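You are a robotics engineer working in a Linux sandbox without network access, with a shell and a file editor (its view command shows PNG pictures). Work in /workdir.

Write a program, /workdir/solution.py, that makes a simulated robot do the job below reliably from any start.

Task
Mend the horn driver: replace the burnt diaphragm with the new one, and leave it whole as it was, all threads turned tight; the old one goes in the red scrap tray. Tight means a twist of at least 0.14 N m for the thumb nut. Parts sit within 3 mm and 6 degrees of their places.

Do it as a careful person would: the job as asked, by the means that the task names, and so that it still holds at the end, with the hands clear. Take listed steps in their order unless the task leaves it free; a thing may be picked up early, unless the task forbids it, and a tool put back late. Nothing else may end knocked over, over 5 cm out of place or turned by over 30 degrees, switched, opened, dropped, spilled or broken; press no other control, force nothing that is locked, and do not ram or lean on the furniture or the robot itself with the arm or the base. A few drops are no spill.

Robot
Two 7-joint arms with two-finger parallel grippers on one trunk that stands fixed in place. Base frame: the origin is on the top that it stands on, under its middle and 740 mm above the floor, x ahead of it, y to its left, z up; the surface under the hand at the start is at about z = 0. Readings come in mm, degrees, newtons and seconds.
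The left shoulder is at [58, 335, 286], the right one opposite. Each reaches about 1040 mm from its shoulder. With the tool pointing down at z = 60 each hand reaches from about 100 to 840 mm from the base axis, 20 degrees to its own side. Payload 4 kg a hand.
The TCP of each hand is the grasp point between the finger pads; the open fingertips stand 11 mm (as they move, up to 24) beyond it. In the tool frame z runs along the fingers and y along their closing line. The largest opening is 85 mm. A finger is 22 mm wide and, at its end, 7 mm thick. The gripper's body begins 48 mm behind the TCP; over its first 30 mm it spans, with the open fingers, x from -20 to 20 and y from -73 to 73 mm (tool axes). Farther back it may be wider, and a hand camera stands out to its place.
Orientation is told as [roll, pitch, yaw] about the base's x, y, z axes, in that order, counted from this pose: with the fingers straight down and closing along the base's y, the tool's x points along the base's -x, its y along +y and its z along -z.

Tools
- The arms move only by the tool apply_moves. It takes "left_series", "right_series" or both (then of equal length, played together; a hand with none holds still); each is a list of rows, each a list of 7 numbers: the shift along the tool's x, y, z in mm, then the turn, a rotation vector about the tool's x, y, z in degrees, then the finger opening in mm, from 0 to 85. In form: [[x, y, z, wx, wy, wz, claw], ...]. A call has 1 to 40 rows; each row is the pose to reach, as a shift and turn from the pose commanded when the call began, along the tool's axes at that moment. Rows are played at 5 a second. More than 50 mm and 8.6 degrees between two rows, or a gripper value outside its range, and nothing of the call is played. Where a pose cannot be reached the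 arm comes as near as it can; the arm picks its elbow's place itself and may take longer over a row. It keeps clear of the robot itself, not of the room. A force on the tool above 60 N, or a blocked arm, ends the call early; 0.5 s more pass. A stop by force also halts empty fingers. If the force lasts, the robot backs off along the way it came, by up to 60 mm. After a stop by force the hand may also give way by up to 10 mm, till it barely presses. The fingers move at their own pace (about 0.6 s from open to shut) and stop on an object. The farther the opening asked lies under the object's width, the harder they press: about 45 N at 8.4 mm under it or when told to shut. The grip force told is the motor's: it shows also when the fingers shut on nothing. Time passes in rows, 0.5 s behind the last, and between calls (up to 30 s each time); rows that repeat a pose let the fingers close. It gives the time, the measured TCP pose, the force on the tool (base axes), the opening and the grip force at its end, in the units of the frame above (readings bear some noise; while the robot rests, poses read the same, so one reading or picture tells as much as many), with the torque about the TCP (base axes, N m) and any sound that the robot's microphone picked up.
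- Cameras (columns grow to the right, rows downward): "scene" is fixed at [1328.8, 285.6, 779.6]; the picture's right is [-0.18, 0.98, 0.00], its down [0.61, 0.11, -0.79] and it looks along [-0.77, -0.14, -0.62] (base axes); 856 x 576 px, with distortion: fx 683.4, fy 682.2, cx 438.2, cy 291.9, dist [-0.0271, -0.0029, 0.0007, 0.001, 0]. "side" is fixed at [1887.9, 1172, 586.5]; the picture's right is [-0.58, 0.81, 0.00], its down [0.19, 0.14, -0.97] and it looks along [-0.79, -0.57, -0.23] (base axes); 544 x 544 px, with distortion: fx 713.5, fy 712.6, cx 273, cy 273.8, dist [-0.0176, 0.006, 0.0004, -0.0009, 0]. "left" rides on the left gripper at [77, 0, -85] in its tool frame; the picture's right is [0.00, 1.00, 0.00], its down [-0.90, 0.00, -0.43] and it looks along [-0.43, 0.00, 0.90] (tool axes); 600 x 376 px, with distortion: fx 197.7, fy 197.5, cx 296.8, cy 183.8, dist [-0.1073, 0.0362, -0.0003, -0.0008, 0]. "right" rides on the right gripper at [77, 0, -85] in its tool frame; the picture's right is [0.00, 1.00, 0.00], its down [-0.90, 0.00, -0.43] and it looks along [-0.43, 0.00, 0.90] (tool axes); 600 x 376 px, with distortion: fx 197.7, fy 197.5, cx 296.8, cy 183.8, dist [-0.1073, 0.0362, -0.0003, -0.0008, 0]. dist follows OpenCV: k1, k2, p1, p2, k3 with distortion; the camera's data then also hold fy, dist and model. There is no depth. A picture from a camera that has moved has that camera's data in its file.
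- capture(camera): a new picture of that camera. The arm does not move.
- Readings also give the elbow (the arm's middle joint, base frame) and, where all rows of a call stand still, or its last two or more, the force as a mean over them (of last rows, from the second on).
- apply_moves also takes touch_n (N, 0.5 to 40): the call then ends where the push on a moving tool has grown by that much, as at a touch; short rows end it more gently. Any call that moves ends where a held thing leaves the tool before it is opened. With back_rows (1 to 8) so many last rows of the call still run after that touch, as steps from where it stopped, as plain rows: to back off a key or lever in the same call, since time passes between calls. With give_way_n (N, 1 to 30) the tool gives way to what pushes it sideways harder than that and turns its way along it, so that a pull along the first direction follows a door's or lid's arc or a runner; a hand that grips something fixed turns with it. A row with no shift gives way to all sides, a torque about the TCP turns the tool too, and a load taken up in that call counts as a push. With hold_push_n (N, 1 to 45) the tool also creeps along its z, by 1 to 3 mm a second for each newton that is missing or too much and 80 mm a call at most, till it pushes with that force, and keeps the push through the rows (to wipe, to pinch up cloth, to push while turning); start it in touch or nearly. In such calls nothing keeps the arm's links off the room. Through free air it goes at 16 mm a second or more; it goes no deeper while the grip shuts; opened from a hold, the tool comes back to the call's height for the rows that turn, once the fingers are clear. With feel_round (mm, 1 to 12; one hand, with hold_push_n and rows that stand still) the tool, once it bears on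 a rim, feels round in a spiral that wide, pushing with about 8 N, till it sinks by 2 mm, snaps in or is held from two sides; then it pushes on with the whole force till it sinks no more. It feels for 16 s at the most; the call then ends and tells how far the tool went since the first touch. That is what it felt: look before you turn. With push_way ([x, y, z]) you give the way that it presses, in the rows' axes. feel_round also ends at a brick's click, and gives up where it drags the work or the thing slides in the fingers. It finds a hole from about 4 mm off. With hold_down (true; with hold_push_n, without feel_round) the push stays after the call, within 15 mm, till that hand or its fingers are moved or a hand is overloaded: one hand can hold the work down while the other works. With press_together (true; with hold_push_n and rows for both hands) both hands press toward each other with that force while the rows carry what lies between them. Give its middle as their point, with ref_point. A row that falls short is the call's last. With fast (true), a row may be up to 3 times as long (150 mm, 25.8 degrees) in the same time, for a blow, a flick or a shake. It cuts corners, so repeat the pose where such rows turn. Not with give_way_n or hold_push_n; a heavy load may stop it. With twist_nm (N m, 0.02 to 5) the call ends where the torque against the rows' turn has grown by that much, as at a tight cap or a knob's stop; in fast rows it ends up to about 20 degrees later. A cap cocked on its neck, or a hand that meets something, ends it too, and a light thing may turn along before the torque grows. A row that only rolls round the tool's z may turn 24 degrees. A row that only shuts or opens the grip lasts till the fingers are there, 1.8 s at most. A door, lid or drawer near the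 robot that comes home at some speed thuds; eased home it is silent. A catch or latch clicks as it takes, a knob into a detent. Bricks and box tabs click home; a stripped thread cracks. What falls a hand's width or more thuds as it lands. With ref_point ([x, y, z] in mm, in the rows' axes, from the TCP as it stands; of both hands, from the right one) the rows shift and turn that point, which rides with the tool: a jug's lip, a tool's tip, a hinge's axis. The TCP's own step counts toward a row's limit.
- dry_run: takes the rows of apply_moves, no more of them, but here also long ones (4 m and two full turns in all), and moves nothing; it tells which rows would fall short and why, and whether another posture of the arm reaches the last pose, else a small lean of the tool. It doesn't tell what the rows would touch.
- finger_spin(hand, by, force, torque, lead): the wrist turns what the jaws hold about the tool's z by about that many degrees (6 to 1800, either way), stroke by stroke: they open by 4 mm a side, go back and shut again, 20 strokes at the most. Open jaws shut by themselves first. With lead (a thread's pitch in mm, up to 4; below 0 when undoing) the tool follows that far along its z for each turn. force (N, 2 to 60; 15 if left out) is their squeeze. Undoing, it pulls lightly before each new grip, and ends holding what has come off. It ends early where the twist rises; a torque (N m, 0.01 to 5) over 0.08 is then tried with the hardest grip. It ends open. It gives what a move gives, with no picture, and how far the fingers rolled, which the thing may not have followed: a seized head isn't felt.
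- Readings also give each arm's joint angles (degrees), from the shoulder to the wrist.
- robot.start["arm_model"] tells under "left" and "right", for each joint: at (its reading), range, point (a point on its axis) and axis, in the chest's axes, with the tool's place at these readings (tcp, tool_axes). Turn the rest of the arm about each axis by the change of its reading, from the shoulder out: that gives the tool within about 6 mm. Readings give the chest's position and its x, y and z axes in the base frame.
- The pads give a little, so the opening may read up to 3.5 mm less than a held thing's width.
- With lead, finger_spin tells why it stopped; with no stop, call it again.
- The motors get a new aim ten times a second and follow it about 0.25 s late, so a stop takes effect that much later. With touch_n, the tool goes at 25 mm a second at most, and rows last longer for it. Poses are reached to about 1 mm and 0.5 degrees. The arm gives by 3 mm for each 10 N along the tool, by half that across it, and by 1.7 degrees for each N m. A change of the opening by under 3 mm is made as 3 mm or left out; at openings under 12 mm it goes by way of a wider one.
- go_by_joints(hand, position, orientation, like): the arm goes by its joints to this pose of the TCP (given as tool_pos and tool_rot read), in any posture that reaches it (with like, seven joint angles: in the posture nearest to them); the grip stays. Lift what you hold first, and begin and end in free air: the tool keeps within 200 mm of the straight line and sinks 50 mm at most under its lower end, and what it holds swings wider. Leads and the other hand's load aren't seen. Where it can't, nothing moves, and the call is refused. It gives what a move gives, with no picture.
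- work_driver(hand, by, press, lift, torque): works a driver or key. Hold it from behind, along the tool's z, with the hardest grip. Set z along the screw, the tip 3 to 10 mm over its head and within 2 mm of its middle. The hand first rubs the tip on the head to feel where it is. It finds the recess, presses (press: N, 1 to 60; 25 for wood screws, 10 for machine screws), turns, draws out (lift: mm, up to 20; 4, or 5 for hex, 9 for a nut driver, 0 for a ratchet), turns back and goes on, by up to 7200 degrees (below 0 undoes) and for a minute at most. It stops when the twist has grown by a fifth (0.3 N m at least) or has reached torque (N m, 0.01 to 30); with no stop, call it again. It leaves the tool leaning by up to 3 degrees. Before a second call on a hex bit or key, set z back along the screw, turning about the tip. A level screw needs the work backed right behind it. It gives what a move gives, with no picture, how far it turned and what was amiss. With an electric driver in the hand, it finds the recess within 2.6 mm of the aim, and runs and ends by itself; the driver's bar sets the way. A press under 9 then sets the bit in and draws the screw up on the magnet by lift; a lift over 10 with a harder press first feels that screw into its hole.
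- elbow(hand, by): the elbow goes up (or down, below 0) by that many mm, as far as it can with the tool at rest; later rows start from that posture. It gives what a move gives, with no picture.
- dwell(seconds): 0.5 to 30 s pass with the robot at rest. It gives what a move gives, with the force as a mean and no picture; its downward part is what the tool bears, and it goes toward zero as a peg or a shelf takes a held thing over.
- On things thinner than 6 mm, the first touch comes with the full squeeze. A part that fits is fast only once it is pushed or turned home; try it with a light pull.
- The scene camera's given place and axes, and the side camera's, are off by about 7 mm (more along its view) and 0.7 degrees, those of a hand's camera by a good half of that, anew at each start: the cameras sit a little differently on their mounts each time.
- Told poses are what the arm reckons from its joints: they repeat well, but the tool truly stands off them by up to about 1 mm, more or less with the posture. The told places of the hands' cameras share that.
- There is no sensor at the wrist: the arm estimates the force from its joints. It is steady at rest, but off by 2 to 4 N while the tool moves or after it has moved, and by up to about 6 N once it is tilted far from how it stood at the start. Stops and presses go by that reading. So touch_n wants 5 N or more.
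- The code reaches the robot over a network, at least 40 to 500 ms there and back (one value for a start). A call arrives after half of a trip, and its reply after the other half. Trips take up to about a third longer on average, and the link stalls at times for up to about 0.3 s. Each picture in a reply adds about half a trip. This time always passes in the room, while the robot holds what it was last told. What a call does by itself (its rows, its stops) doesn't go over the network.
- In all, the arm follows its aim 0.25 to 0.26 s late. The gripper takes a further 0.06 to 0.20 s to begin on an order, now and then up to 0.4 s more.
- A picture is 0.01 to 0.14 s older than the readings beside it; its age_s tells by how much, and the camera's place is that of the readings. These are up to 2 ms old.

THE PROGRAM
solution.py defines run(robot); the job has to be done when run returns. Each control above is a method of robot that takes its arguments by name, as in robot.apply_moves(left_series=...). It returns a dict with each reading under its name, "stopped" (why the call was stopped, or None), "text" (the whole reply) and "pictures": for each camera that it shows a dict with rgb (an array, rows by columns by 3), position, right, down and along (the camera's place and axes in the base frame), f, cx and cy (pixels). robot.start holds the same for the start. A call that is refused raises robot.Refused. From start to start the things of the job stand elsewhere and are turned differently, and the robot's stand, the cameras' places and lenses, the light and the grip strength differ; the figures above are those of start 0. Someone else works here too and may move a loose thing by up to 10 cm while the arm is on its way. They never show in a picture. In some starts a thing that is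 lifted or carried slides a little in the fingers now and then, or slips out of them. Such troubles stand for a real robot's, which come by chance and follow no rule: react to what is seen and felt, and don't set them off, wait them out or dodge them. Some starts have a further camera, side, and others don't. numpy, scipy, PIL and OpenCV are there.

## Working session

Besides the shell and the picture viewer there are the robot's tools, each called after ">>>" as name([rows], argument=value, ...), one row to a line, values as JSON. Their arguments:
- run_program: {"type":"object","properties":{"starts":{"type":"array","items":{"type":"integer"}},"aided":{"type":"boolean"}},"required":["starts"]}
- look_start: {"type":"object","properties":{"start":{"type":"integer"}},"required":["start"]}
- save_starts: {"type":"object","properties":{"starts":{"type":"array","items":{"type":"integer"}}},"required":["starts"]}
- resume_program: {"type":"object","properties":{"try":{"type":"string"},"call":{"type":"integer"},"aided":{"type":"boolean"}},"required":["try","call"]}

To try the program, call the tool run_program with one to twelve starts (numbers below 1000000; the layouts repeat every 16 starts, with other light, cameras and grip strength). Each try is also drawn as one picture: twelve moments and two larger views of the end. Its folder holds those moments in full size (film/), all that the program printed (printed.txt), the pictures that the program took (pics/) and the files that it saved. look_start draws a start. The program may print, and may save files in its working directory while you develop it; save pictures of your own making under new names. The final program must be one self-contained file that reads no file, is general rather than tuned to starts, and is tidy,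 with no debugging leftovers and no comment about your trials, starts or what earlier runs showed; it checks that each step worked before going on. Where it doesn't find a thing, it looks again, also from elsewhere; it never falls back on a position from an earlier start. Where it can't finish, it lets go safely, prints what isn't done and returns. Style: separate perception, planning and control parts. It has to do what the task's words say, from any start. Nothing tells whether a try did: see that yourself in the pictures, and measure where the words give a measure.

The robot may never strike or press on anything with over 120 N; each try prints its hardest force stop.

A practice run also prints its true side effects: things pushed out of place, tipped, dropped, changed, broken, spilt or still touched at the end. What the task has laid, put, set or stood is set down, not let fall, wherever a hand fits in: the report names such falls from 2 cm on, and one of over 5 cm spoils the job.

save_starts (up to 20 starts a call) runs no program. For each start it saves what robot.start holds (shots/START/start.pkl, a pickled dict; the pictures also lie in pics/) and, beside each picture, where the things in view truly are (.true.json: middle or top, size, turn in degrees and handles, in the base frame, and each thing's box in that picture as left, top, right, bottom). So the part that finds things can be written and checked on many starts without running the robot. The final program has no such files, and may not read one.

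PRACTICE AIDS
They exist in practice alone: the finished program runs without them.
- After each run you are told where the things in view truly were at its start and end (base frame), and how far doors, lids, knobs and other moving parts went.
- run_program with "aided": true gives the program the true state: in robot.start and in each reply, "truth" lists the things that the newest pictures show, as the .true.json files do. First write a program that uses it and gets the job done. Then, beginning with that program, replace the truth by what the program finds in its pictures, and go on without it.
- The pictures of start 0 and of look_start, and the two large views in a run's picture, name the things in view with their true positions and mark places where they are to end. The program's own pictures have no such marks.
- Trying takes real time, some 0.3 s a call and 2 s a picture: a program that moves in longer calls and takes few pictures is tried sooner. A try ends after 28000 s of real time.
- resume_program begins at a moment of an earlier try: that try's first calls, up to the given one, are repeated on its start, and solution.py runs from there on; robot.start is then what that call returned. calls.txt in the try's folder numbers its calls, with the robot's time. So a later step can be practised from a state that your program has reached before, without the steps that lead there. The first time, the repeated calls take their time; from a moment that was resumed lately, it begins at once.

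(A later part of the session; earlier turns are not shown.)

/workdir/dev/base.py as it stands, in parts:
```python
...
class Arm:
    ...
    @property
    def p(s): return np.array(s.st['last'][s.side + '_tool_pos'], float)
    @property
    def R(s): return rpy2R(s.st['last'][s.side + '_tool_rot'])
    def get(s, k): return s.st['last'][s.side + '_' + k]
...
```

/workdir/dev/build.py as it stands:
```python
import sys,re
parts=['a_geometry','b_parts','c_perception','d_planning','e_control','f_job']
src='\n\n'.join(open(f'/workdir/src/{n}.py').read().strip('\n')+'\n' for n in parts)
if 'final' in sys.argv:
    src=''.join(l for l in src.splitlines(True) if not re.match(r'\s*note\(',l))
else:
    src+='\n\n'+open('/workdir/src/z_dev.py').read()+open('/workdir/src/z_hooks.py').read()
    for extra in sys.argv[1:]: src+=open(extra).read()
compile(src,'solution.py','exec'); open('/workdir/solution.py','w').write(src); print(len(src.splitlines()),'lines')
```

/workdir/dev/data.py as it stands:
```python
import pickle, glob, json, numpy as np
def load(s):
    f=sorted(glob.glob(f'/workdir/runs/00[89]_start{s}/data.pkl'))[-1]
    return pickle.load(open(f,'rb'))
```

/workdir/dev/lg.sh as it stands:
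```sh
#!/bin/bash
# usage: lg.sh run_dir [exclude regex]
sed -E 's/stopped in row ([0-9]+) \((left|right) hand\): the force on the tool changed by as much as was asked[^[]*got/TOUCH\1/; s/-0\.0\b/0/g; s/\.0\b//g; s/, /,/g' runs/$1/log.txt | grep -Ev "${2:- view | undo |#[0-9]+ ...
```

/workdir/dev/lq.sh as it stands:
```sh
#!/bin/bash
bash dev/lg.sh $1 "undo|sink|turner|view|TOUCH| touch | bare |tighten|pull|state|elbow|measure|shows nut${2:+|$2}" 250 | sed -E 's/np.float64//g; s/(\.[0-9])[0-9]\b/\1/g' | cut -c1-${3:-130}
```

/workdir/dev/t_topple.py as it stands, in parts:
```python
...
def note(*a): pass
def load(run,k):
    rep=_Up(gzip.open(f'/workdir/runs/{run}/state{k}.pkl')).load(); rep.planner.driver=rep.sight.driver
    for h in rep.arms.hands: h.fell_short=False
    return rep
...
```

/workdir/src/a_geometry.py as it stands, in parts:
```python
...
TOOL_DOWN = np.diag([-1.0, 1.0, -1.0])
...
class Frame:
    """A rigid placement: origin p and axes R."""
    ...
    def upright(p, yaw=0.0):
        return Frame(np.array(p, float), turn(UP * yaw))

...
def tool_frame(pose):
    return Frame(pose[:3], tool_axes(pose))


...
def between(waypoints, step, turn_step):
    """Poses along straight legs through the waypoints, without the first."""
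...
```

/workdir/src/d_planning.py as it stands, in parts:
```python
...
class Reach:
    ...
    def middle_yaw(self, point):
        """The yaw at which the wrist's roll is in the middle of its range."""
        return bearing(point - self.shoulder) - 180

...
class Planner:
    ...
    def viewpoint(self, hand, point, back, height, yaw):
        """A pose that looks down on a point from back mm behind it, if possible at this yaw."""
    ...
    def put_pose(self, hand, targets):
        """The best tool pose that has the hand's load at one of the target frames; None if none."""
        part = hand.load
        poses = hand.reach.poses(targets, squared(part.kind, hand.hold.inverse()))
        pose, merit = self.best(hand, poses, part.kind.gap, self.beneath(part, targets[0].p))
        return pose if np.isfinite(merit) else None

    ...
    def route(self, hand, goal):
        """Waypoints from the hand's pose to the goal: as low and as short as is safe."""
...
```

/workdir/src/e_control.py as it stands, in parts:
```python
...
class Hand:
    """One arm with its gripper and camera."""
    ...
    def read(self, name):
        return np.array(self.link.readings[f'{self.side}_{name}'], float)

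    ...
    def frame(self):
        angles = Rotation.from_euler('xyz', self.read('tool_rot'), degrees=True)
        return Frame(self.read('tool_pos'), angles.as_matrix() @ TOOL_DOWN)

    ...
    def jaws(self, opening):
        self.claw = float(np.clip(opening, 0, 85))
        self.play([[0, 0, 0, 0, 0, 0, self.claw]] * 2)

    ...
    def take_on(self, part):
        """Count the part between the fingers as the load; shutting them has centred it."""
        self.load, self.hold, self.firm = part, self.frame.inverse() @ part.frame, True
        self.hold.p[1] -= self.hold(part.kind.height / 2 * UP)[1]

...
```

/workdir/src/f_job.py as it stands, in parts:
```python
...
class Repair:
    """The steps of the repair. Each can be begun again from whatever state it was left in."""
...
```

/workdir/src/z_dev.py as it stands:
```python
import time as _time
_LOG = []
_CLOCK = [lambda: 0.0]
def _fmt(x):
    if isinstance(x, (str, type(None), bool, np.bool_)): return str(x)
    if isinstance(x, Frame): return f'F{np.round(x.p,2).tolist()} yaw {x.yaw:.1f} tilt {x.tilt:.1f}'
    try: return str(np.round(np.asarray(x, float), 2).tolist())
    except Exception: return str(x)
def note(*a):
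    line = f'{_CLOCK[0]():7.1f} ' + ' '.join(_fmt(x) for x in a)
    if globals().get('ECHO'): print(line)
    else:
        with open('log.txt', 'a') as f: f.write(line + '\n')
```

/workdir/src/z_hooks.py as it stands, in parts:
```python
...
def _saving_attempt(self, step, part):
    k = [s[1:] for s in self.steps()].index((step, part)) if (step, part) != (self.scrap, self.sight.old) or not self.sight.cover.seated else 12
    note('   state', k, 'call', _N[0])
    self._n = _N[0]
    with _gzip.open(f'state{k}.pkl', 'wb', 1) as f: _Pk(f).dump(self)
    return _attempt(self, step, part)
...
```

```bash
cd /workdir && free -m; cat /sys/fs/cgroup/memory.max /sys/fs/cgroup/memory.events /sys/fs/cgroup/memory.peak 2>/dev/null; dmesg 2>/dev/null | tail -3; cat dev/t_topple.py | head -40; ls -la runs/021_start28/pics | tail -3
```

```text
               total        used        free      shared  buff/cache   available
Mem:            3984         350        2867          13         992        3633
Swap:              0           0           0
exec(open('/workdir/dev/lib.py').read())
exec(open('/workdir/src/z_hooks.py').read().split('import io as _io')[1].split('\n',1)[1].split('_attempt = ')[0].replace('_pickle','pickle')); import gzip
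def note(*a): pass
def load(run,k):
    rep=_Up(gzip.open(f'/workdir/runs/{run}/state{k}.pkl')).load(); rep.planner.driver=rep.sight.driver
    for h in rep.arms.hands: h.fell_short=False
    return rep
def simulate(rep,nut):
    P=rep.planner; hand,low,high=rep.handling.turner(nut); seat=rep.sight.driver.frame@nut.seat
    goal=Goal(hand,seat.p,tuple(seat@Frame.upright([0,0,0],y) for y in range(0,360,45)),True); fussy=True; path=[]
    for k in range(6):
        h,pose,direct=P.next_move(nut,goal,None,fussy)
        if pose is None: return False,path
        path.append((h.side[0],int(length(pose[4:]))))
        if direct: return True,path
        h.load,h.hold=nut,tool_frame(pose).inverse()@nut.frame; put=None
        for st in P.stopovers(nut,{h,goal.hand},goal.near):
            put=P.put_pose(h,st) if st else None
            if put is not None: break
        h.load=None
        if put is None: return False,path+['noput']
        nut.frame=tool_frame(put)@h.hold; fussy=False
        if 100<nut.frame.tilt<130: nut.frame=Frame.upright(nut.frame(NUT_HEAD)*[1,1,0],bearing(nut.frame.R[:,2])+np.random.normal()*10)@resting_nut(np.random.choice([75,90]))
    return False,path
if len(sys.argv)>2:
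  rng=np.random.default_rng(0); tot={}
  for run in sys.argv[2:]:
    rep=load(run,8); t=time.time(); out=[]
    for i in range(int(sys.argv[1])):
        nut=rep.sight.nuts[i%3]; keep=nut.frame
        while True:
            p=keep.p*[1,1,0]+polar(rng.uniform(50,100),rng.uniform(0,360))
            if rep.planner.table.at(rep.planner.elbow_room,p)>25 and all(span(p,o.frame.p)>o.kind.radius+30 for o in rep.sight.parts if o is not nut): break
        if 'WALL' in os.environ: p=rep.sight.driver.frame.p+polar(70,rng.uniform(0,360))
        inv=i%4==3 or "INV" in os.environ; yaw=rng.uniform(0,360)
        nut.frame=Frame.upright(p,yaw)@resting_nut(180 if inv else [75,90][i%2])
        if 'WALL' in os.environ: nut.frame=Frame.upright(p,bearing(p-rep.sight.driver.frame.p)+rng.choice([90,-90,0]))@resting_nut([0,75,90][i%3]); inv=i%3
        ok,path=simulate(rep,nut); nut.frame=keep; tot.setdefault(inv,[]).append(ok)
        if not ok or len(path)>5: out.append((int(inv),p[:2].round().tolist(),int(yaw),path))
    print(run,rep.sight.driver.frame.p[:2].round(),round(time.time()-t),out)
-rw-r--r-- 1 agent agent 318003 Jan  1  1970 235_right.png
-rw-r--r-- 1 agent agent    276 Jan  1  1970 238_right.json
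-rw-r--r-- 1 agent agent 315266 Jan  1  1970 238_right.png
```

```bash
cd /workdir && cat > dev/t_mem.py <<'EOF'
exec(open('/workdir/dev/t_topple.py').read().split('def simulate')[0])
import resource, tracemalloc
def put(hand, pose, j7=None):
    f = tool_frame(np.array(pose, float)); r = hand.link.readings
    r[hand.side + '_tool_pos'] = f.p; r[hand.side + '_tool_rot'] = Rotation.from_matrix(f.R @ TOOL_DOWN).as_euler('xyz', degrees=True)
    j = np.zeros(7); j[6] = (hand.reach.middle_yaw(f.p) - pose[3]) * hand.sign; r[hand.side + '_joint angles'] = j
rep = load('021_start28', 5); P, S = rep.planner, rep.sight
right, left = rep.arms.hands
put(left, left.reach.parked); put(right, [304.47, 325.88, 26.5, -180.34, 0, 0])
S.old.frame = Frame.upright([304.46, 325.9, 0], -150.5); right.take_on(S.old); right.claw = 41.2
put(right, [304.47, 325.88, 56.5, -180.34, 0, 0])
print(S.tray.frame.p, resource.getrusage(0).ru_maxrss / 1e3)
tracemalloc.start(); t = time.time()
tray = S.tray
pose = P.put_pose(right, tuple(tray.frame @ Frame.upright([0, 0, 0], yaw) for yaw in range(0, 360, 15))); print(pose, time.time() - t, tracemalloc.get_traced_memory()[1] / 1e6)
v = P.viewpoint(right, tray.frame.p, 70, 135, pose[3]); print(v, time.time() - t, tracemalloc.get_traced_memory()[1] / 1e6)
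print(np.round(P.route(right, v)), time.time() - t, tracemalloc.get_traced_memory()[1] / 1e6, resource.getrusage(0).ru_maxrss / 1e3)
EOF
timeout 500 python3 dev/t_mem.py; cat dev/lib.py | head -12
```

```text
[ 640. -150.   15.] 136.32
[ 640.01011847 -149.99997174   41.5        -179.84          0.
    0.        ] 0.01660633087158203 0.682534
[ 570.00027294 -150.19547662  135.         -179.84          0.
    0.        ] 0.1272728443145752 36.449388
[[ 304.  326.  135. -180.    0.    0.]
 [ 200.  260.  240. -180.    0.    0.]
 [ 260.  -40.  240. -180.    0.    0.]
 [ 570. -150.  135. -180.    0.    0.]
 [ 570. -150.  135. -180.    0.    0.]] 2.459221839904785 293.794036 423.548
import sys,time,pickle; sys.path.insert(0,'/workdir/dev')
from data import *
import os
exec(''.join(open(f'/workdir/src/{n}.py').read() for n in ('a_geometry','b_parts','c_perception','d_planning','e_control','f_job','z_dev') if os.path.exists(f'/workdir/src/{n}.py')))
ECHO=True
def build(d):
    cams={s:Camera(d['views']['start_'+s]['pic'],Frame(d['views']['start_'+s]['p'],d['views']['start_'+s]['R'])) for s in ('left','right')}
    V={k:View(v['pic'],cams[v['side']],Frame(v['p'],v['R']),85) for k,v in d['views'].items()}
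    S=[k for k in V if k[-1].isdigit() or k.startswith('start')]
    for s in cams: cams[s].learn_wood([V[k] for k in S if s in k])
    return cams,V,S
def draw(view, rounds, frame, scale=4, half=60, centre=None, reach=2.5):
```

```bash
cd /workdir && for s in 26 29 30 19 18; do echo "== $s"; bash dev/lq.sh 021_start$s "^ *[0-9.]+ nut |spot|held|shine|seated|started|straighten|grasp| fit " 150 | grep -B2 -A9 TROUBLE | head -34; done
```

```text
== 26
  228 down thumb nut 1 0.6 [-0.1,-2.6,1.1]
  231 STEP take off thumb nut 2
  360.6 TROUBLE the thumb nut 2 slipped out of the fingers
  376.2 search thumb nut 2 [0.8,0,0] [[395,210],[205,-185],[280,345]]
  380.8 search thumb nut 2 [0.8,0,0] [[395,210],[-100,-800],[265,295]]
  380.8 STEP take off thumb nut 3
  398.3 calibrate [-0.2,-2.0,1.3,-0.1,0.0,-0.1,-0.0,0.0,0.0,0.2] [0.8,0.8,0.8,0.9,0.8]
  516.6 down thumb nut 3 1.8 [1,-0.9,2]
  519.6 STEP take off cover
  519.6 move cover right 72.1 False [263.8,325.0,80,-235.8,0,0] 4
  529.9 move cover right 71.7 False [264.3,326.3,80,-236.5,0,0] 4
  548.7 down cover 0.0 [1.9,-0.9,-0.7]
--
  846.6 move thumb nut 2 right 90.9 True [395,210,41,-9.1,0,0] 4
  851.8 move thumb nut 2 right 90.8 True [391.0,213.7,41,-15,0,0] 4
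  860.6 TROUBLE the thumb nut 2 slipped out of the fingers
  874.1 search thumb nut 2 [0.8,0,0.7] [[390,210],[-100,-800],[240,360]]
  878.8 search thumb nut 2 [0.7,0,0.0] [[390,210],[-100,-800],[310,315]]
  878.8 move thumb nut 2 right 80.4 True [390,210,41,-240,0,0] 4
  891.5 move thumb nut 2 right 90.4 True [389.7,210.2,41,-240,0,0] 4
 1041.2    #329 finger_spin the twist at the wrist rose to the torque asked for fingers rolled: 73 | strokes: 3 | stopped: the twist at the wrist rose
 1056.6    #331 finger_spin the twist at the wrist rose to the torque asked for fingers rolled: 21 | strokes: 2 | stopped: the twist at the wrist rose
 1071    #333 finger_spin the twist at the wrist rose to the torque asked for fingers rolled: 22 | strokes: 2 | stopped: the twist at the wrist rose t
 1085.9    #335 finger_spin the twist at the wrist rose to the torque asked for fingers rolled: 22 | strokes: 2 | stopped: the twist at the wrist rose
 1100.3    #337 finger_spin the twist at the wrist rose to the torque asked for fingers rolled: 21 | strokes: 2 | stopped: the twist at the wrist rose
== 29
 1047.4 move thumb nut 3 left 90.3 True [529.5,579.8,41,-65.1,0,0] 4
 1053 move thumb nut 3 left 90.3 True [529.9,579.8,41,-60,0,0] 4
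 1061.1 TROUBLE the thumb nut 3 slipped out of the fingers
 1068.7 search thumb nut 3 [0.8,0,0.1] [[530,580],[-100,-800],[405,400]]
 1071.8 search thumb nut 3 [0.8,0,0.0] [[530,580],[-100,-800],[395,395]]
 1071.8 move thumb nut 3 left 89.7 True [530,580,41,-75.1,0,0] 4
 1076.7 move thumb nut 3 left 90.4 True [527.9,578.4,41,-75,0,0] 4
 1219.4    #444 finger_spin the twist at the wrist rose to the torque asked for fingers rolled: 67 | strokes: 3 | stopped: the twist at the wrist rose
 1233.5    #446 finger_spin the twist at the wrist rose to the torque asked for fingers rolled: 1 | strokes: 2 | stopped: the twist at the wrist rose 
 1239.5 STEP check the thumb nuts
 1241.2 STEP check the tray
== 30
  641.9 move thumb nut 1 left 94.1 True [485.5,144.8,41,-97.4,0,0] 4
  647 move thumb nut 1 left 95.1 True [485.6,144.5,41,-90,0,0] 4
  653.9 TROUBLE the thumb nut 1 slipped out of the fingers
  660.6 search thumb nut 1 [0.8,0,0.0] [[485,145],[-100,-800],[490,230]]
  664.9 search thumb nut 1 [0.8,0,0.0] [[485,145],[-100,-800],[430,240]]
  664.9 move thumb nut 1 left 95.2 True [485,145,41,-105,0,0] 4
  668.9 move thumb nut 1 left 95.3 True [486.9,144.8,41,-105,0,0] 4
  798.7    #321 finger_spin the twist at the wrist rose to the torque asked for fingers rolled: 90 | strokes: 3 | stopped: the twist at the wrist rose
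  812.8    #323 finger_spin the twist at the wrist rose to the torque asked for fingers rolled: 17 | strokes: 2 | stopped: the twist at the wrist rose
  818.6 STEP screw on thumb nut 2
  818.6 move thumb nut 2 left 91.2 True [350.2,219.8,41,-118.3,0,0] 4
  822.9 move thumb nut 2 left 91.5 True [350.0,219.5,41,-120,0,0] 4
== 19
  629.9 move thumb nut 1 right 94.7 True [484.8,174.7,41,-184.2,0,0] 4
  635.8 move thumb nut 1 right 94.7 True [484.5,173.8,41,-195,0,0] 4
  648 TROUBLE the thumb nut 1 slipped out of the fingers
  661.3 search thumb nut 1 [0.8,0,0.0] [[460,195],[-100,-800],[350,290]]
  666.2 search thumb nut 1 [0.8,0,0.0] [[460,195],[-100,-800],[350,290]]
  666.2 move thumb nut 1 right 85.3 True [460,195,41,-240.8,0,0] 4
  680.4 move thumb nut 1 right 95.3 True [462.7,193.2,41,-240,0,0] 4
  840.6    #292 finger_spin the twist at the wrist rose to the torque asked for fingers rolled: 90 | strokes: 3 | stopped: the twist at the wrist rose
  854.9    #294 finger_spin the twist at the wrist rose to the torque asked for fingers rolled: 2 | strokes: 2 | stopped: the twist at the wrist rose 
  860.7 STEP screw on thumb nut 2
  860.7 move thumb nut 2 left 78.0 False [454.9,354.9,39.3,-120,0,0] 4
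  877 move thumb nut 2 left 78.0 False [455.0,354.9,39.3,-120,0,0] 4
== 18
  704.8 disc cover 0 [380.3,535.9,-0.2] 59.7 0.2 60 1
  704.8 move cover left 102.9 True [380.3,536.0,28,-90.2,0,0] 4
  712.6 TROUBLE the cover slipped out of the fingers
  718.2 search cover [0.9,0,0] [[380,535],[-100,-800],[360,355]]
  722.9 search cover [0.8,0,0] [[380,535],[-100,-800],[370,360]]
  722.9 move cover left 102.0 True [380,535,28,-90.2,0,0] 4
  728.5 disc cover 0 [381.0,535.6,-0.2] 59.7 0.3 59.7 1
  728.5 move cover left 102.9 True [381.0,535.7,28,-90.2,0,0] 4
  754.5 STEP screw on thumb nut 1
  754.5 move thumb nut 1 left 94.7 True [260.1,534.5,41,-90.7,0,0] 4
  759.8 move thumb nut 1 left 94.8 True [260.4,534.5,41,-90,0,0] 4
  895.5    #348 finger_spin the twist at the wrist rose to the torque asked for fingers rolled: 90 | strokes: 3 | stopped: the twist at the wrist rose
```

```bash
cd /workdir && grep -E "tighten|finger_spin|STEP screw" runs/021_start26/log.txt | sed -n '1,200p' | cut -c1-170 | awk '/STEP/ || /finger_spin/ || /True/' | sed -E 's/the twist at the wrist rose to the torque asked for/TW/g' | cut -c1-120; for s in 16 17 18 19 20 21 27 29 30 31; do echo -n "$s: "; grep finger_spin runs/021_start$s/log.txt | sed -E 's/.*fingers rolled: (-?[0-9]+).*/\1/' | tr '\n' ' '; echo; done
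```

```text
  652.4 STEP screw on thumb nut 1
  815.0    #268 finger_spin TW fingers rolled: 102.0 | strokes: 3 | stopped: the twist at the wrist rose to the torque a
  815.0 tighten 38.9 51.2 True 1.0 [240.5, 362.1, 99.1, -55.6]
  830.6    #270 finger_spin TW fingers rolled: 22.0 | strokes: 2 | stopped: the twist at the wrist rose to the torque as
  830.6 tighten 6.5 32.4 True 1.0 [240.5, 361.4, 97.9, -37.4]
  843.7    #272 finger_spin TW fingers rolled: 1.0 | strokes: 2 | stopped: the twist at the wrist rose to the torque ask
  843.7 tighten 1.9 4.6 True 2.0 [240.5, 361.4, 97.9, -8.9]
  846.6 STEP screw on thumb nut 2
 1041.2    #329 finger_spin TW fingers rolled: 73.0 | strokes: 3 | stopped: the twist at the wrist rose to the torque as
 1041.2 tighten -16.5 103.5 True 1.0 [245.0, 289.0, 98.5, -110.2]
 1056.6    #331 finger_spin TW fingers rolled: 21.0 | strokes: 2 | stopped: the twist at the wrist rose to the torque as
 1056.6 tighten -37.0 20.5 True 1.0 [245.0, 289.3, 98.1, -27.2]
 1071.0    #333 finger_spin TW fingers rolled: 22.0 | strokes: 2 | stopped: the twist at the wrist rose to the torque as
 1071.0 tighten -60.7 23.7 True 1.0 [244.8, 289.3, 97.6, -30.7]
 1085.9    #335 finger_spin TW fingers rolled: 22.0 | strokes: 2 | stopped: the twist at the wrist rose to the torque as
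 1085.9 tighten -86.5 25.8 True 1.0 [244.7, 289.4, 97.5, -32.2]
 1100.3    #337 finger_spin TW fingers rolled: 21.0 | strokes: 2 | stopped: the twist at the wrist rose to the torque as
 1100.3 tighten -113.0 26.5 True 1.0 [244.6, 289.6, 98.1, -32.9]
 1115.0    #339 finger_spin TW fingers rolled: 22.0 | strokes: 2 | stopped: the twist at the wrist rose to the torque as
 1115.0 tighten -140.8 27.8 True 1.0 [244.6, 289.6, 97.5, -34.2]
 1129.8    #341 finger_spin TW fingers rolled: 22.0 | strokes: 2 | stopped: the twist at the wrist rose to the torque as
 1129.8 tighten -168.9 28.1 True 1.0 [243.7, 290.2, 97.8, -34.6]
 1160.1    #345 finger_spin TW fingers rolled: 1.0 | strokes: 2 | stopped: the twist at the wrist rose to the torque ask
 1160.1 tighten -361.2 1.9 True 1.0 [246.5, 288.8, 98.0, -8.6]
 1173.1    #347 finger_spin TW fingers rolled: 0.0 | strokes: 2 | stopped: the twist at the wrist rose to the torque ask
 1173.1 tighten -362.2 1.0 True 2.0 [246.6, 288.8, 98.0, -7.5]
 1178.7 STEP screw on thumb nut 3
 1398.6    #410 finger_spin TW fingers rolled: 73.0 | strokes: 3 | stopped: the twist at the wrist rose to the torque as
 1398.6 tighten -8.6 98.4 True 1.0 [306.1, 329.1, 98.4, -109.2]
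 1414.1    #412 finger_spin TW fingers rolled: 2.0 | strokes: 2 | stopped: the twist at the wrist rose to the torque ask
 1414.1 tighten -19.0 10.4 True 2.0 [305.9, 329.0, 98.3, -20.7]
16: 99 21 0 90 2 90 2 
17: 73 11 73 2 90 1 2 
18: 90 1 90 2 99 0 
19: 90 2 90 1 99 21 0 
20: 99 8 0 1 87 18 21 0 110 1 
21: 99 22 1 90 2 91 11 
27: 73 2 90 21 1 1 89 21 21 21 21 0 22 21 1 0 
29: 91 11 86 2 67 1 
30: 90 17 73 1 2 73 2 
31: 91 18 22 0 90 30 102 17 22 1 
```

```bash
cd /workdir && bash dev/lg.sh 021_start18 "undo|sink|turner|TOUCH| touch | bare |tighten|pull|state|elbow" 200 | grep -B16 -A14 "do not agree" | cut -c1-150
```

```text
  481.9 grasp burnt diaphragm 50 40.3
  487.8    #185 view 30 left [134,39,111,-120] j3 -5 horn driv [333,396,34] 173; new diaph [696,-240,27] -3; driver ba [381,536,10] 180; thumb nut [48
  487.8 held diaphragm [-0.25,0,26.7] [-0.18,0.04,-1.05] [0,-0.47,-0.77] 0.79
  494.3 down burnt diaphragm 0.55 [-0.1,1.4,1]
  497.1 move burnt diaphragm right 1071 True [171.07,100.48,26.5,-240,0,0] 4
  513.3 straighten [259.7,676.5,379.7,-120.1,0.17,-0.1] [-58.5,11.5,2.3,80.1,-0.5,88.2,0.8]
  518.8    #196 view 31 right [130,119,160,-204] j3 -119 horn driv [333,396,34] 173; new diaph [696,-240,27] -3; driver ba [381,536,10] 180; thumb nut
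  518.8 measure diaphragm [175.47,101.11,5.03] 142.51 0.78 141 0.96
  531    #199 view 32 right [137,119,63,-205] j3 -41 horn driv [333,396,34] 173; new diaph [696,-240,27] -3; driver ba [381,536,10] 180; thumb nut [48
  531 unmeasured diaphragm [183.97,77.61,0] 0.02 None
  535.4    #201 view 33 right [164,57,65,-105] j3 -65 horn driv [333,396,34] 173; new diaph [696,-240,27] -3; driver ba [381,536,10] 180; thumb nut [4
  535.4 unmeasured diaphragm [179.97,76.61,0] 0.02 None
  539.8    #203 view 34 right [220,98,65,-4] j3 -79 horn driv [333,396,34] 173; new diaph [696,-240,27] -3; driver ba [381,536,10] 180; thumb nut [485
  539.8 unmeasured diaphragm [179.97,76.61,0] 0.01 None
  541.9    #205 view 35 right [175,101,65,-4] j3 -79 horn driv [333,396,34] 173; new diaph [696,-240,27] -3; driver ba [381,536,10] 180; thumb nut [48
  541.9 unmeasured diaphragm [170.97,76.61,0] 0.02 None
  541.9 TROUBLE the views of the burnt diaphragm do not agree
  545.3 move burnt diaphragm right 102.61 True [175.47,101.11,26.5,0,0,0] 4
  547.1    #209 view 36 right [220,97,161,-5] j3 -87 horn driv [333,396,34] 173; new diaph [696,-240,27] -3; driver ba [381,536,10] 180; thumb nut [48
  547.1 measure diaphragm [185.71,36.01,4.9] 142.3 0.7 135 0.92
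  549.5    #211 view 37 right [231,32,64,-5] j3 -81 horn driv [333,396,34] 173; new diaph [696,-240,27] -3; driver ba [381,536,10] 180; thumb nut [485
  549.5 measure diaphragm [187.15,36.45,5.64] 141.55 0.81 140.3 0.96
  553.9    #213 view 38 right [176,-7,66,-105] j3 -67 horn driv [333,396,34] 173; new diaph [696,-240,27] -3; driver ba [381,536,10] 180; thumb nut [4
  553.9 measure diaphragm [189.06,40.19,5.79] 141.23 0.76 140.55 0.84
  558.3    #215 view 39 right [147,59,65,-205] j3 -44 horn driv [333,396,34] 173; new diaph [696,-240,27] -3; driver ba [381,536,10] 180; thumb nut [4
  558.3 measure diaphragm [192.48,38.13,5.94] 142.94 0.73 146.23 0.91
  560.5    #217 view 40 right [193,38,65,-205] j3 -45 horn driv [333,396,34] 173; new diaph [696,-240,27] -3; driver ba [381,536,10] 180; thumb nut [4
  560.5 measure diaphragm [192.5,38.13,5.33] 142.47 0.68 151.94 0.94
  560.5 calibrate [-0.4,0.98,6.23,-0.14,-0.8,-0.23,0.32,-0.09,0.11,0.27] [0.92,0.96,0.85,0.9,0.94]
  567.7    #219 view 41 right [240,38,87,0] j3 -85 horn driv [333,396,34] 173; new diaph [696,-240,27] -3; driver ba [381,536,10] 180; thumb nut [485,
  567.7 spot burnt diaphragm [189.2,38.2,-1] 0.8
```

```bash
cd /workdir && grep -h -i -o -E "sound[^|]*" runs/021_*/log.txt | sed -E 's/[0-9.]+//g' | sort | uniq -c | sort -rn | head; grep -h -E "#[0-9]+ (apply_moves|finger_spin|go_by|elbow)" runs/021_*/log.txt | sed -E 's/^ *[0-9.]+ +#[0-9]+ //; s/[0-9.]+/N/g; s/(left|right)/S/g' | cut -c1-110 | sort | uniq -c | sort -rn | head -20; grep -h " fit " runs/021_*/log.txt | sed -E 's/^ *[0-9.]+ //' | awk '{print}' | sort | cut -c1-70 | column -c 200 | head -40; grep -c felt runs/021_*/log.txt | tr '\n' ' '
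```

```text
    207 apply_moves stopped in row N (S hand): the force on the tool changed by as much as was asked; the commanded po
     97 finger_spin the twist at the wrist rose to the torque asked for fingers rolled: N | strokes: N | stopped: the 
      5 apply_moves stopped in row N (S hand): the held thing S the tool; the commanded pose is now the measured one s
      1 apply_moves stopped in row N (S hand): the held thing S the tool; the commanded pose is now the measured one h
      1 apply_moves stopped in row N (S hand): it sank and bears again, or is held from two sides; the commanded pose 
      1 apply_moves None 
runs/021_start16/log.txt:1 runs/021_start17/log.txt:0 runs/021_start18/log.txt:0 runs/021_start19/log.txt:0 runs/021_start20/log.txt:0 runs/021_start21/log.txt:0 runs/021_start26/log.txt:0 runs/021_start27/log.txt:1 runs/021_start28/log.txt:0 runs/021_start29/log.txt:0 runs/021_start30/log.txt:0 runs/021_start31/log.txt:0 bash: column: command not found
```

```bash
cd /workdir && grep -h -E "apply_moves None" runs/021_*/log.txt | cut -c1-260; grep -h -E "^ *[0-9.]+ (fit|felt) " runs/021_*/log.txt | sed -E 's/^ *[0-9.]+ //; s/thumb nut [0-9]/nut/; s/\] \[.*/]/' | grep -v "^fit nut" | tr '\n' ';' ; echo; grep -h -E "^ *[0-9.]+ (fit|felt) thumb" runs/021_*/log.txt | sed -E 's/^ *[0-9.]+ //; s/thumb nut [0-9]//; s/\] \[.*/]/' | tr '\n' ';'; echo; grep -B8 -A8 felt runs/021_start16/log.txt | cut -c1-150 | grep -v "#"
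```

```text
  693.9    #276 apply_moves None 
fit new diaphragm [0.47, 0.14, 2.04];felt new diaphragm [-1.53, -0.16, -0.76];fit cover [-0.24, -0.18, -0.4];fit new diaphragm [-0.1, 0.03, 0.57];fit cover [-0.05, 0.36, 0.24];fit new diaphragm [0.52, 0.39, 0.84];fit cover [-0.06, -0.0, -0.11];fit new diaphragm [0.07, 0.18, 1.65];fit cover [0.3, 0.56, 0.56];fit new diaphragm [-0.0, -0.12, 0.88];fit cover [0.63, 0.09, 0.08];fit new diaphragm [0.23, 0.91, 0.8];fit cover [0.07, 0.23, -0.13];fit new diaphragm [-0.38, 0.64, 0.55];fit cover [0.36, -0.13, 0.04];fit new diaphragm [0.37, 0.55, 0.88];fit cover [0.61, -0.24, 0.17];felt nut [-1.0, 1.54, 0.08];fit new diaphragm [0.5, -0.23, 0.7];fit cover [-0.39, 0.12, 0.01];fit new diaphragm [-0.2, -0.37, 0.71];fit cover [0.64, 0.0, -0.15];fit new diaphragm [0.62, 0.29, 0.73];fit cover [0.21, 0.28, 0.04];
fit  [-0.99, -0.19, 0.05];fit  [-0.71, 0.23, 0.15];fit  [-0.49, -0.04, 0.06];fit  [0.52, -0.25, 0.06];fit  [0.14, -0.39, 0.13];fit  [0.14, 0.39, 0.18];fit  [-0.08, -0.43, 0.27];fit  [0.0, -0.34, 0.35];fit  [0.11, -0.57, 0.34];fit  [-0.76, 0.62, 0.43];fit  [0.1, -0.09, 0.3];fit  [0.03, 0.25, 0.53];fit  [0.33, 0.02, -0.15];fit  [0.29, 0.08, 0.22];fit  [0.02, 0.21, 0.04];fit  [-0.18, -0.3, 0.09];fit  [-0.05, -0.05, 0.22];fit  [0.02, -0.42, 0.31];fit  [-0.08, -0.29, -0.12];fit  [-0.83, -0.71, -0.08];fit  [0.14, -0.29, -0.07];fit  [-0.76, 1.04, -0.03];fit  [-0.73, 0.3, -0.15];fit  [0.4, -0.46, 5.38];felt  [-1.0, 1.54, 0.08];fit  [0.23, 0.57, -0.05];fit  [0.15, -0.04, -0.22];fit  [-0.3, 0.07, 0.15];fit  [-0.28, -0.37, 0.43];fit  [-0.32, 0.1, 0.04];fit  [-0.23, -0.27, 0.15];fit  [-0.15, -0.75, 0.07];fit  [-0.16, -0.47, 0.21];fit  [0.32, -0.3, 0.13];
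  628.6 measure horn driver [361.22, 373.14, 0.0] 143.03 0.97 142.12 0.77
  633.1 sink [0.34, 0.46, -0.0]
  635.4 sink [-0.26, -0.04, 0.0]
  637.6 touch stopped in row 8 (left hand): the force on the tool changed by as much as was asked; the commanded pose now lies on the row's line, as f
  639.0 touch stopped in row 3 (left hand): the force on the tool changed by as much as was asked; the commanded pose now lies on the row's line, as f
  639.0 fit new diaphragm [0.47, 0.14, 2.04] [2.1, -2.5, -1.3]
  656.4 felt new diaphragm [-1.53, -0.16, -0.76] [3.5, -1.0, 3.5]
  657.7 touch stopped in row 3 (left hand): the force on the tool changed by as much as was asked; the commanded pose now lies on the row's line, as f
  662.5 measure horn driver [360.97, 373.01, 0.0] 143.1 0.97 141.03 0.78
  662.5 seated [-0.71, 0.4, 0.0] 1.0
  662.5 STEP fit the cover
  662.5    state 7.0 call 251.0
  662.5 move cover left 102.3 True [515.76, 445.74, 28.0, -150.0, -0.0, -0.0] 4.0
```

```bash
cd /workdir && grep -H "TROUBLE" runs/01[1-4]_*/log.txt | sed -E 's/runs.//; s/.log.txt: *[0-9.]+ TROUBLE//' | sort | uniq -c | cut -c1-140; grep -h "state" runs/021_start26/log.txt | tr '\n' ' ' | sed -E 's/ +/ /g'; echo;  grep -h "state" runs/021_start30/log.txt | tr '\n' ' ' | sed -E 's/ +/ /g'
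```

```text
      5 011_start12 no hand can take the thumb nut 2 and put it where it belongs
      1 011_start12 thumb nut 2 is not on its stud
      5 011_start4 no hand can take the thumb nut 1 and put it where it belongs
      1 011_start4 the thumb nut 1 slipped out of the fingers
      4 012_start10 the fingers met something on their way down to the thumb nut 1
      1 012_start10 the thread of thumb nut 1 has not caught
      1 012_start10 the thumb nut 1 slipped out of the fingers
      1 014_start1 the cover is not where it was
      1 014_start1 the cover slipped out of the fingers
      2 014_start1 the right hand fell short of [ 260. -677.  380.]
      2 014_start1 the right hand fell short of [272. 188. 200.]
      1 014_start2 the burnt diaphragm slipped out of the fingers
      1 014_start2 the cover does not sink into its seat
      1 014_start2 the cover slipped out of the fingers
      1 014_start2 the thumb nut 1 slipped out of the fingers
      1 014_start7 the burnt diaphragm is not where it was
      1 014_start8 the horn driver is not where it was
 48.7 state 0.0 call 24.0 88.0 state 1.0 call 37.0 231.0 state 2.0 call 76.0 380.8 state 3.0 call 117.0 519.6 state 4.0 call 167.0 551.9 state 5.0 call 181.0 585.2 state 6.0 call 196.0 620.8 state 7.0 call 213.0 652.4 state 8.0 call 230.0 846.6 state 9.0 call 274.0 1178.7 state 10.0 call 350.0 1417.1 state 11.0 call 414.0 1418.8 state 12.0 call 416.0 
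 49.0 state 0.0 call 26.0 80.1 state 1.0 call 40.0 201.9 state 2.0 call 80.0 325.3 state 3.0 call 121.0 442.2 state 4.0 call 161.0 463.9 state 5.0 call 174.0 547.5 state 6.0 call 216.0 612.6 state 7.0 call 249.0 641.9 state 8.0 call 267.0 818.6 state 9.0 call 326.0 993.3 state 10.0 call 371.0 1141.7 state 11.0 call 415.0 1143.5 state 12.0 call 417.0 
```

```bash
cd /workdir && cat > dev/drop.py <<'EOF'

_BUDGET = {'burnt diaphragm': 1, 'new diaphragm': 1, 'cover': 1}
_RNG = []
_follow = Hand.follow
def _dropping(self, waypoints, **kw):
    if not _RNG: _RNG.append(np.random.default_rng(int(self.link.robot.start['pictures']['left']['rgb'].sum()) % 100000))
    rng = _RNG[0]; part = self.load
    if part and _BUDGET.get(part.name, 0) > 0 and not kw.get('touch_n') and rng.random() < 0.5:
        _BUDGET[part.name] -= 1
        poses = list(between([self.pose, *waypoints], 44, 8.0)); k = int(rng.integers(len(poses)))
        _follow(self, poses[:k + 1], settle=0)
        note('DROP', part.name, self.load_frame)
        claw = self.claw; self.claw = part.kind.width + 6; self.load = None
        _follow(self, poses[k:k + 2], settle=2)
        self.load = part; self.jaws(claw)
    return _follow(self, waypoints, **kw)
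Hand.follow = _dropping
_all_steps = Repair.steps
def _some_steps(self):
    s = _all_steps(self); return s[:8] + s[12:]
Repair.steps = _some_steps
EOF
sed -i 's/ if (step, part) != (self.scrap, self.sight.old) or not self.sight.cover.seated else 12/ if (step, part) != (self.scrap, self.sight.old) or not self.sight.new.seated else 12/' src/z_hooks.py
python3 dev/build.py dev/drop.py
```

```text
2248 lines
```

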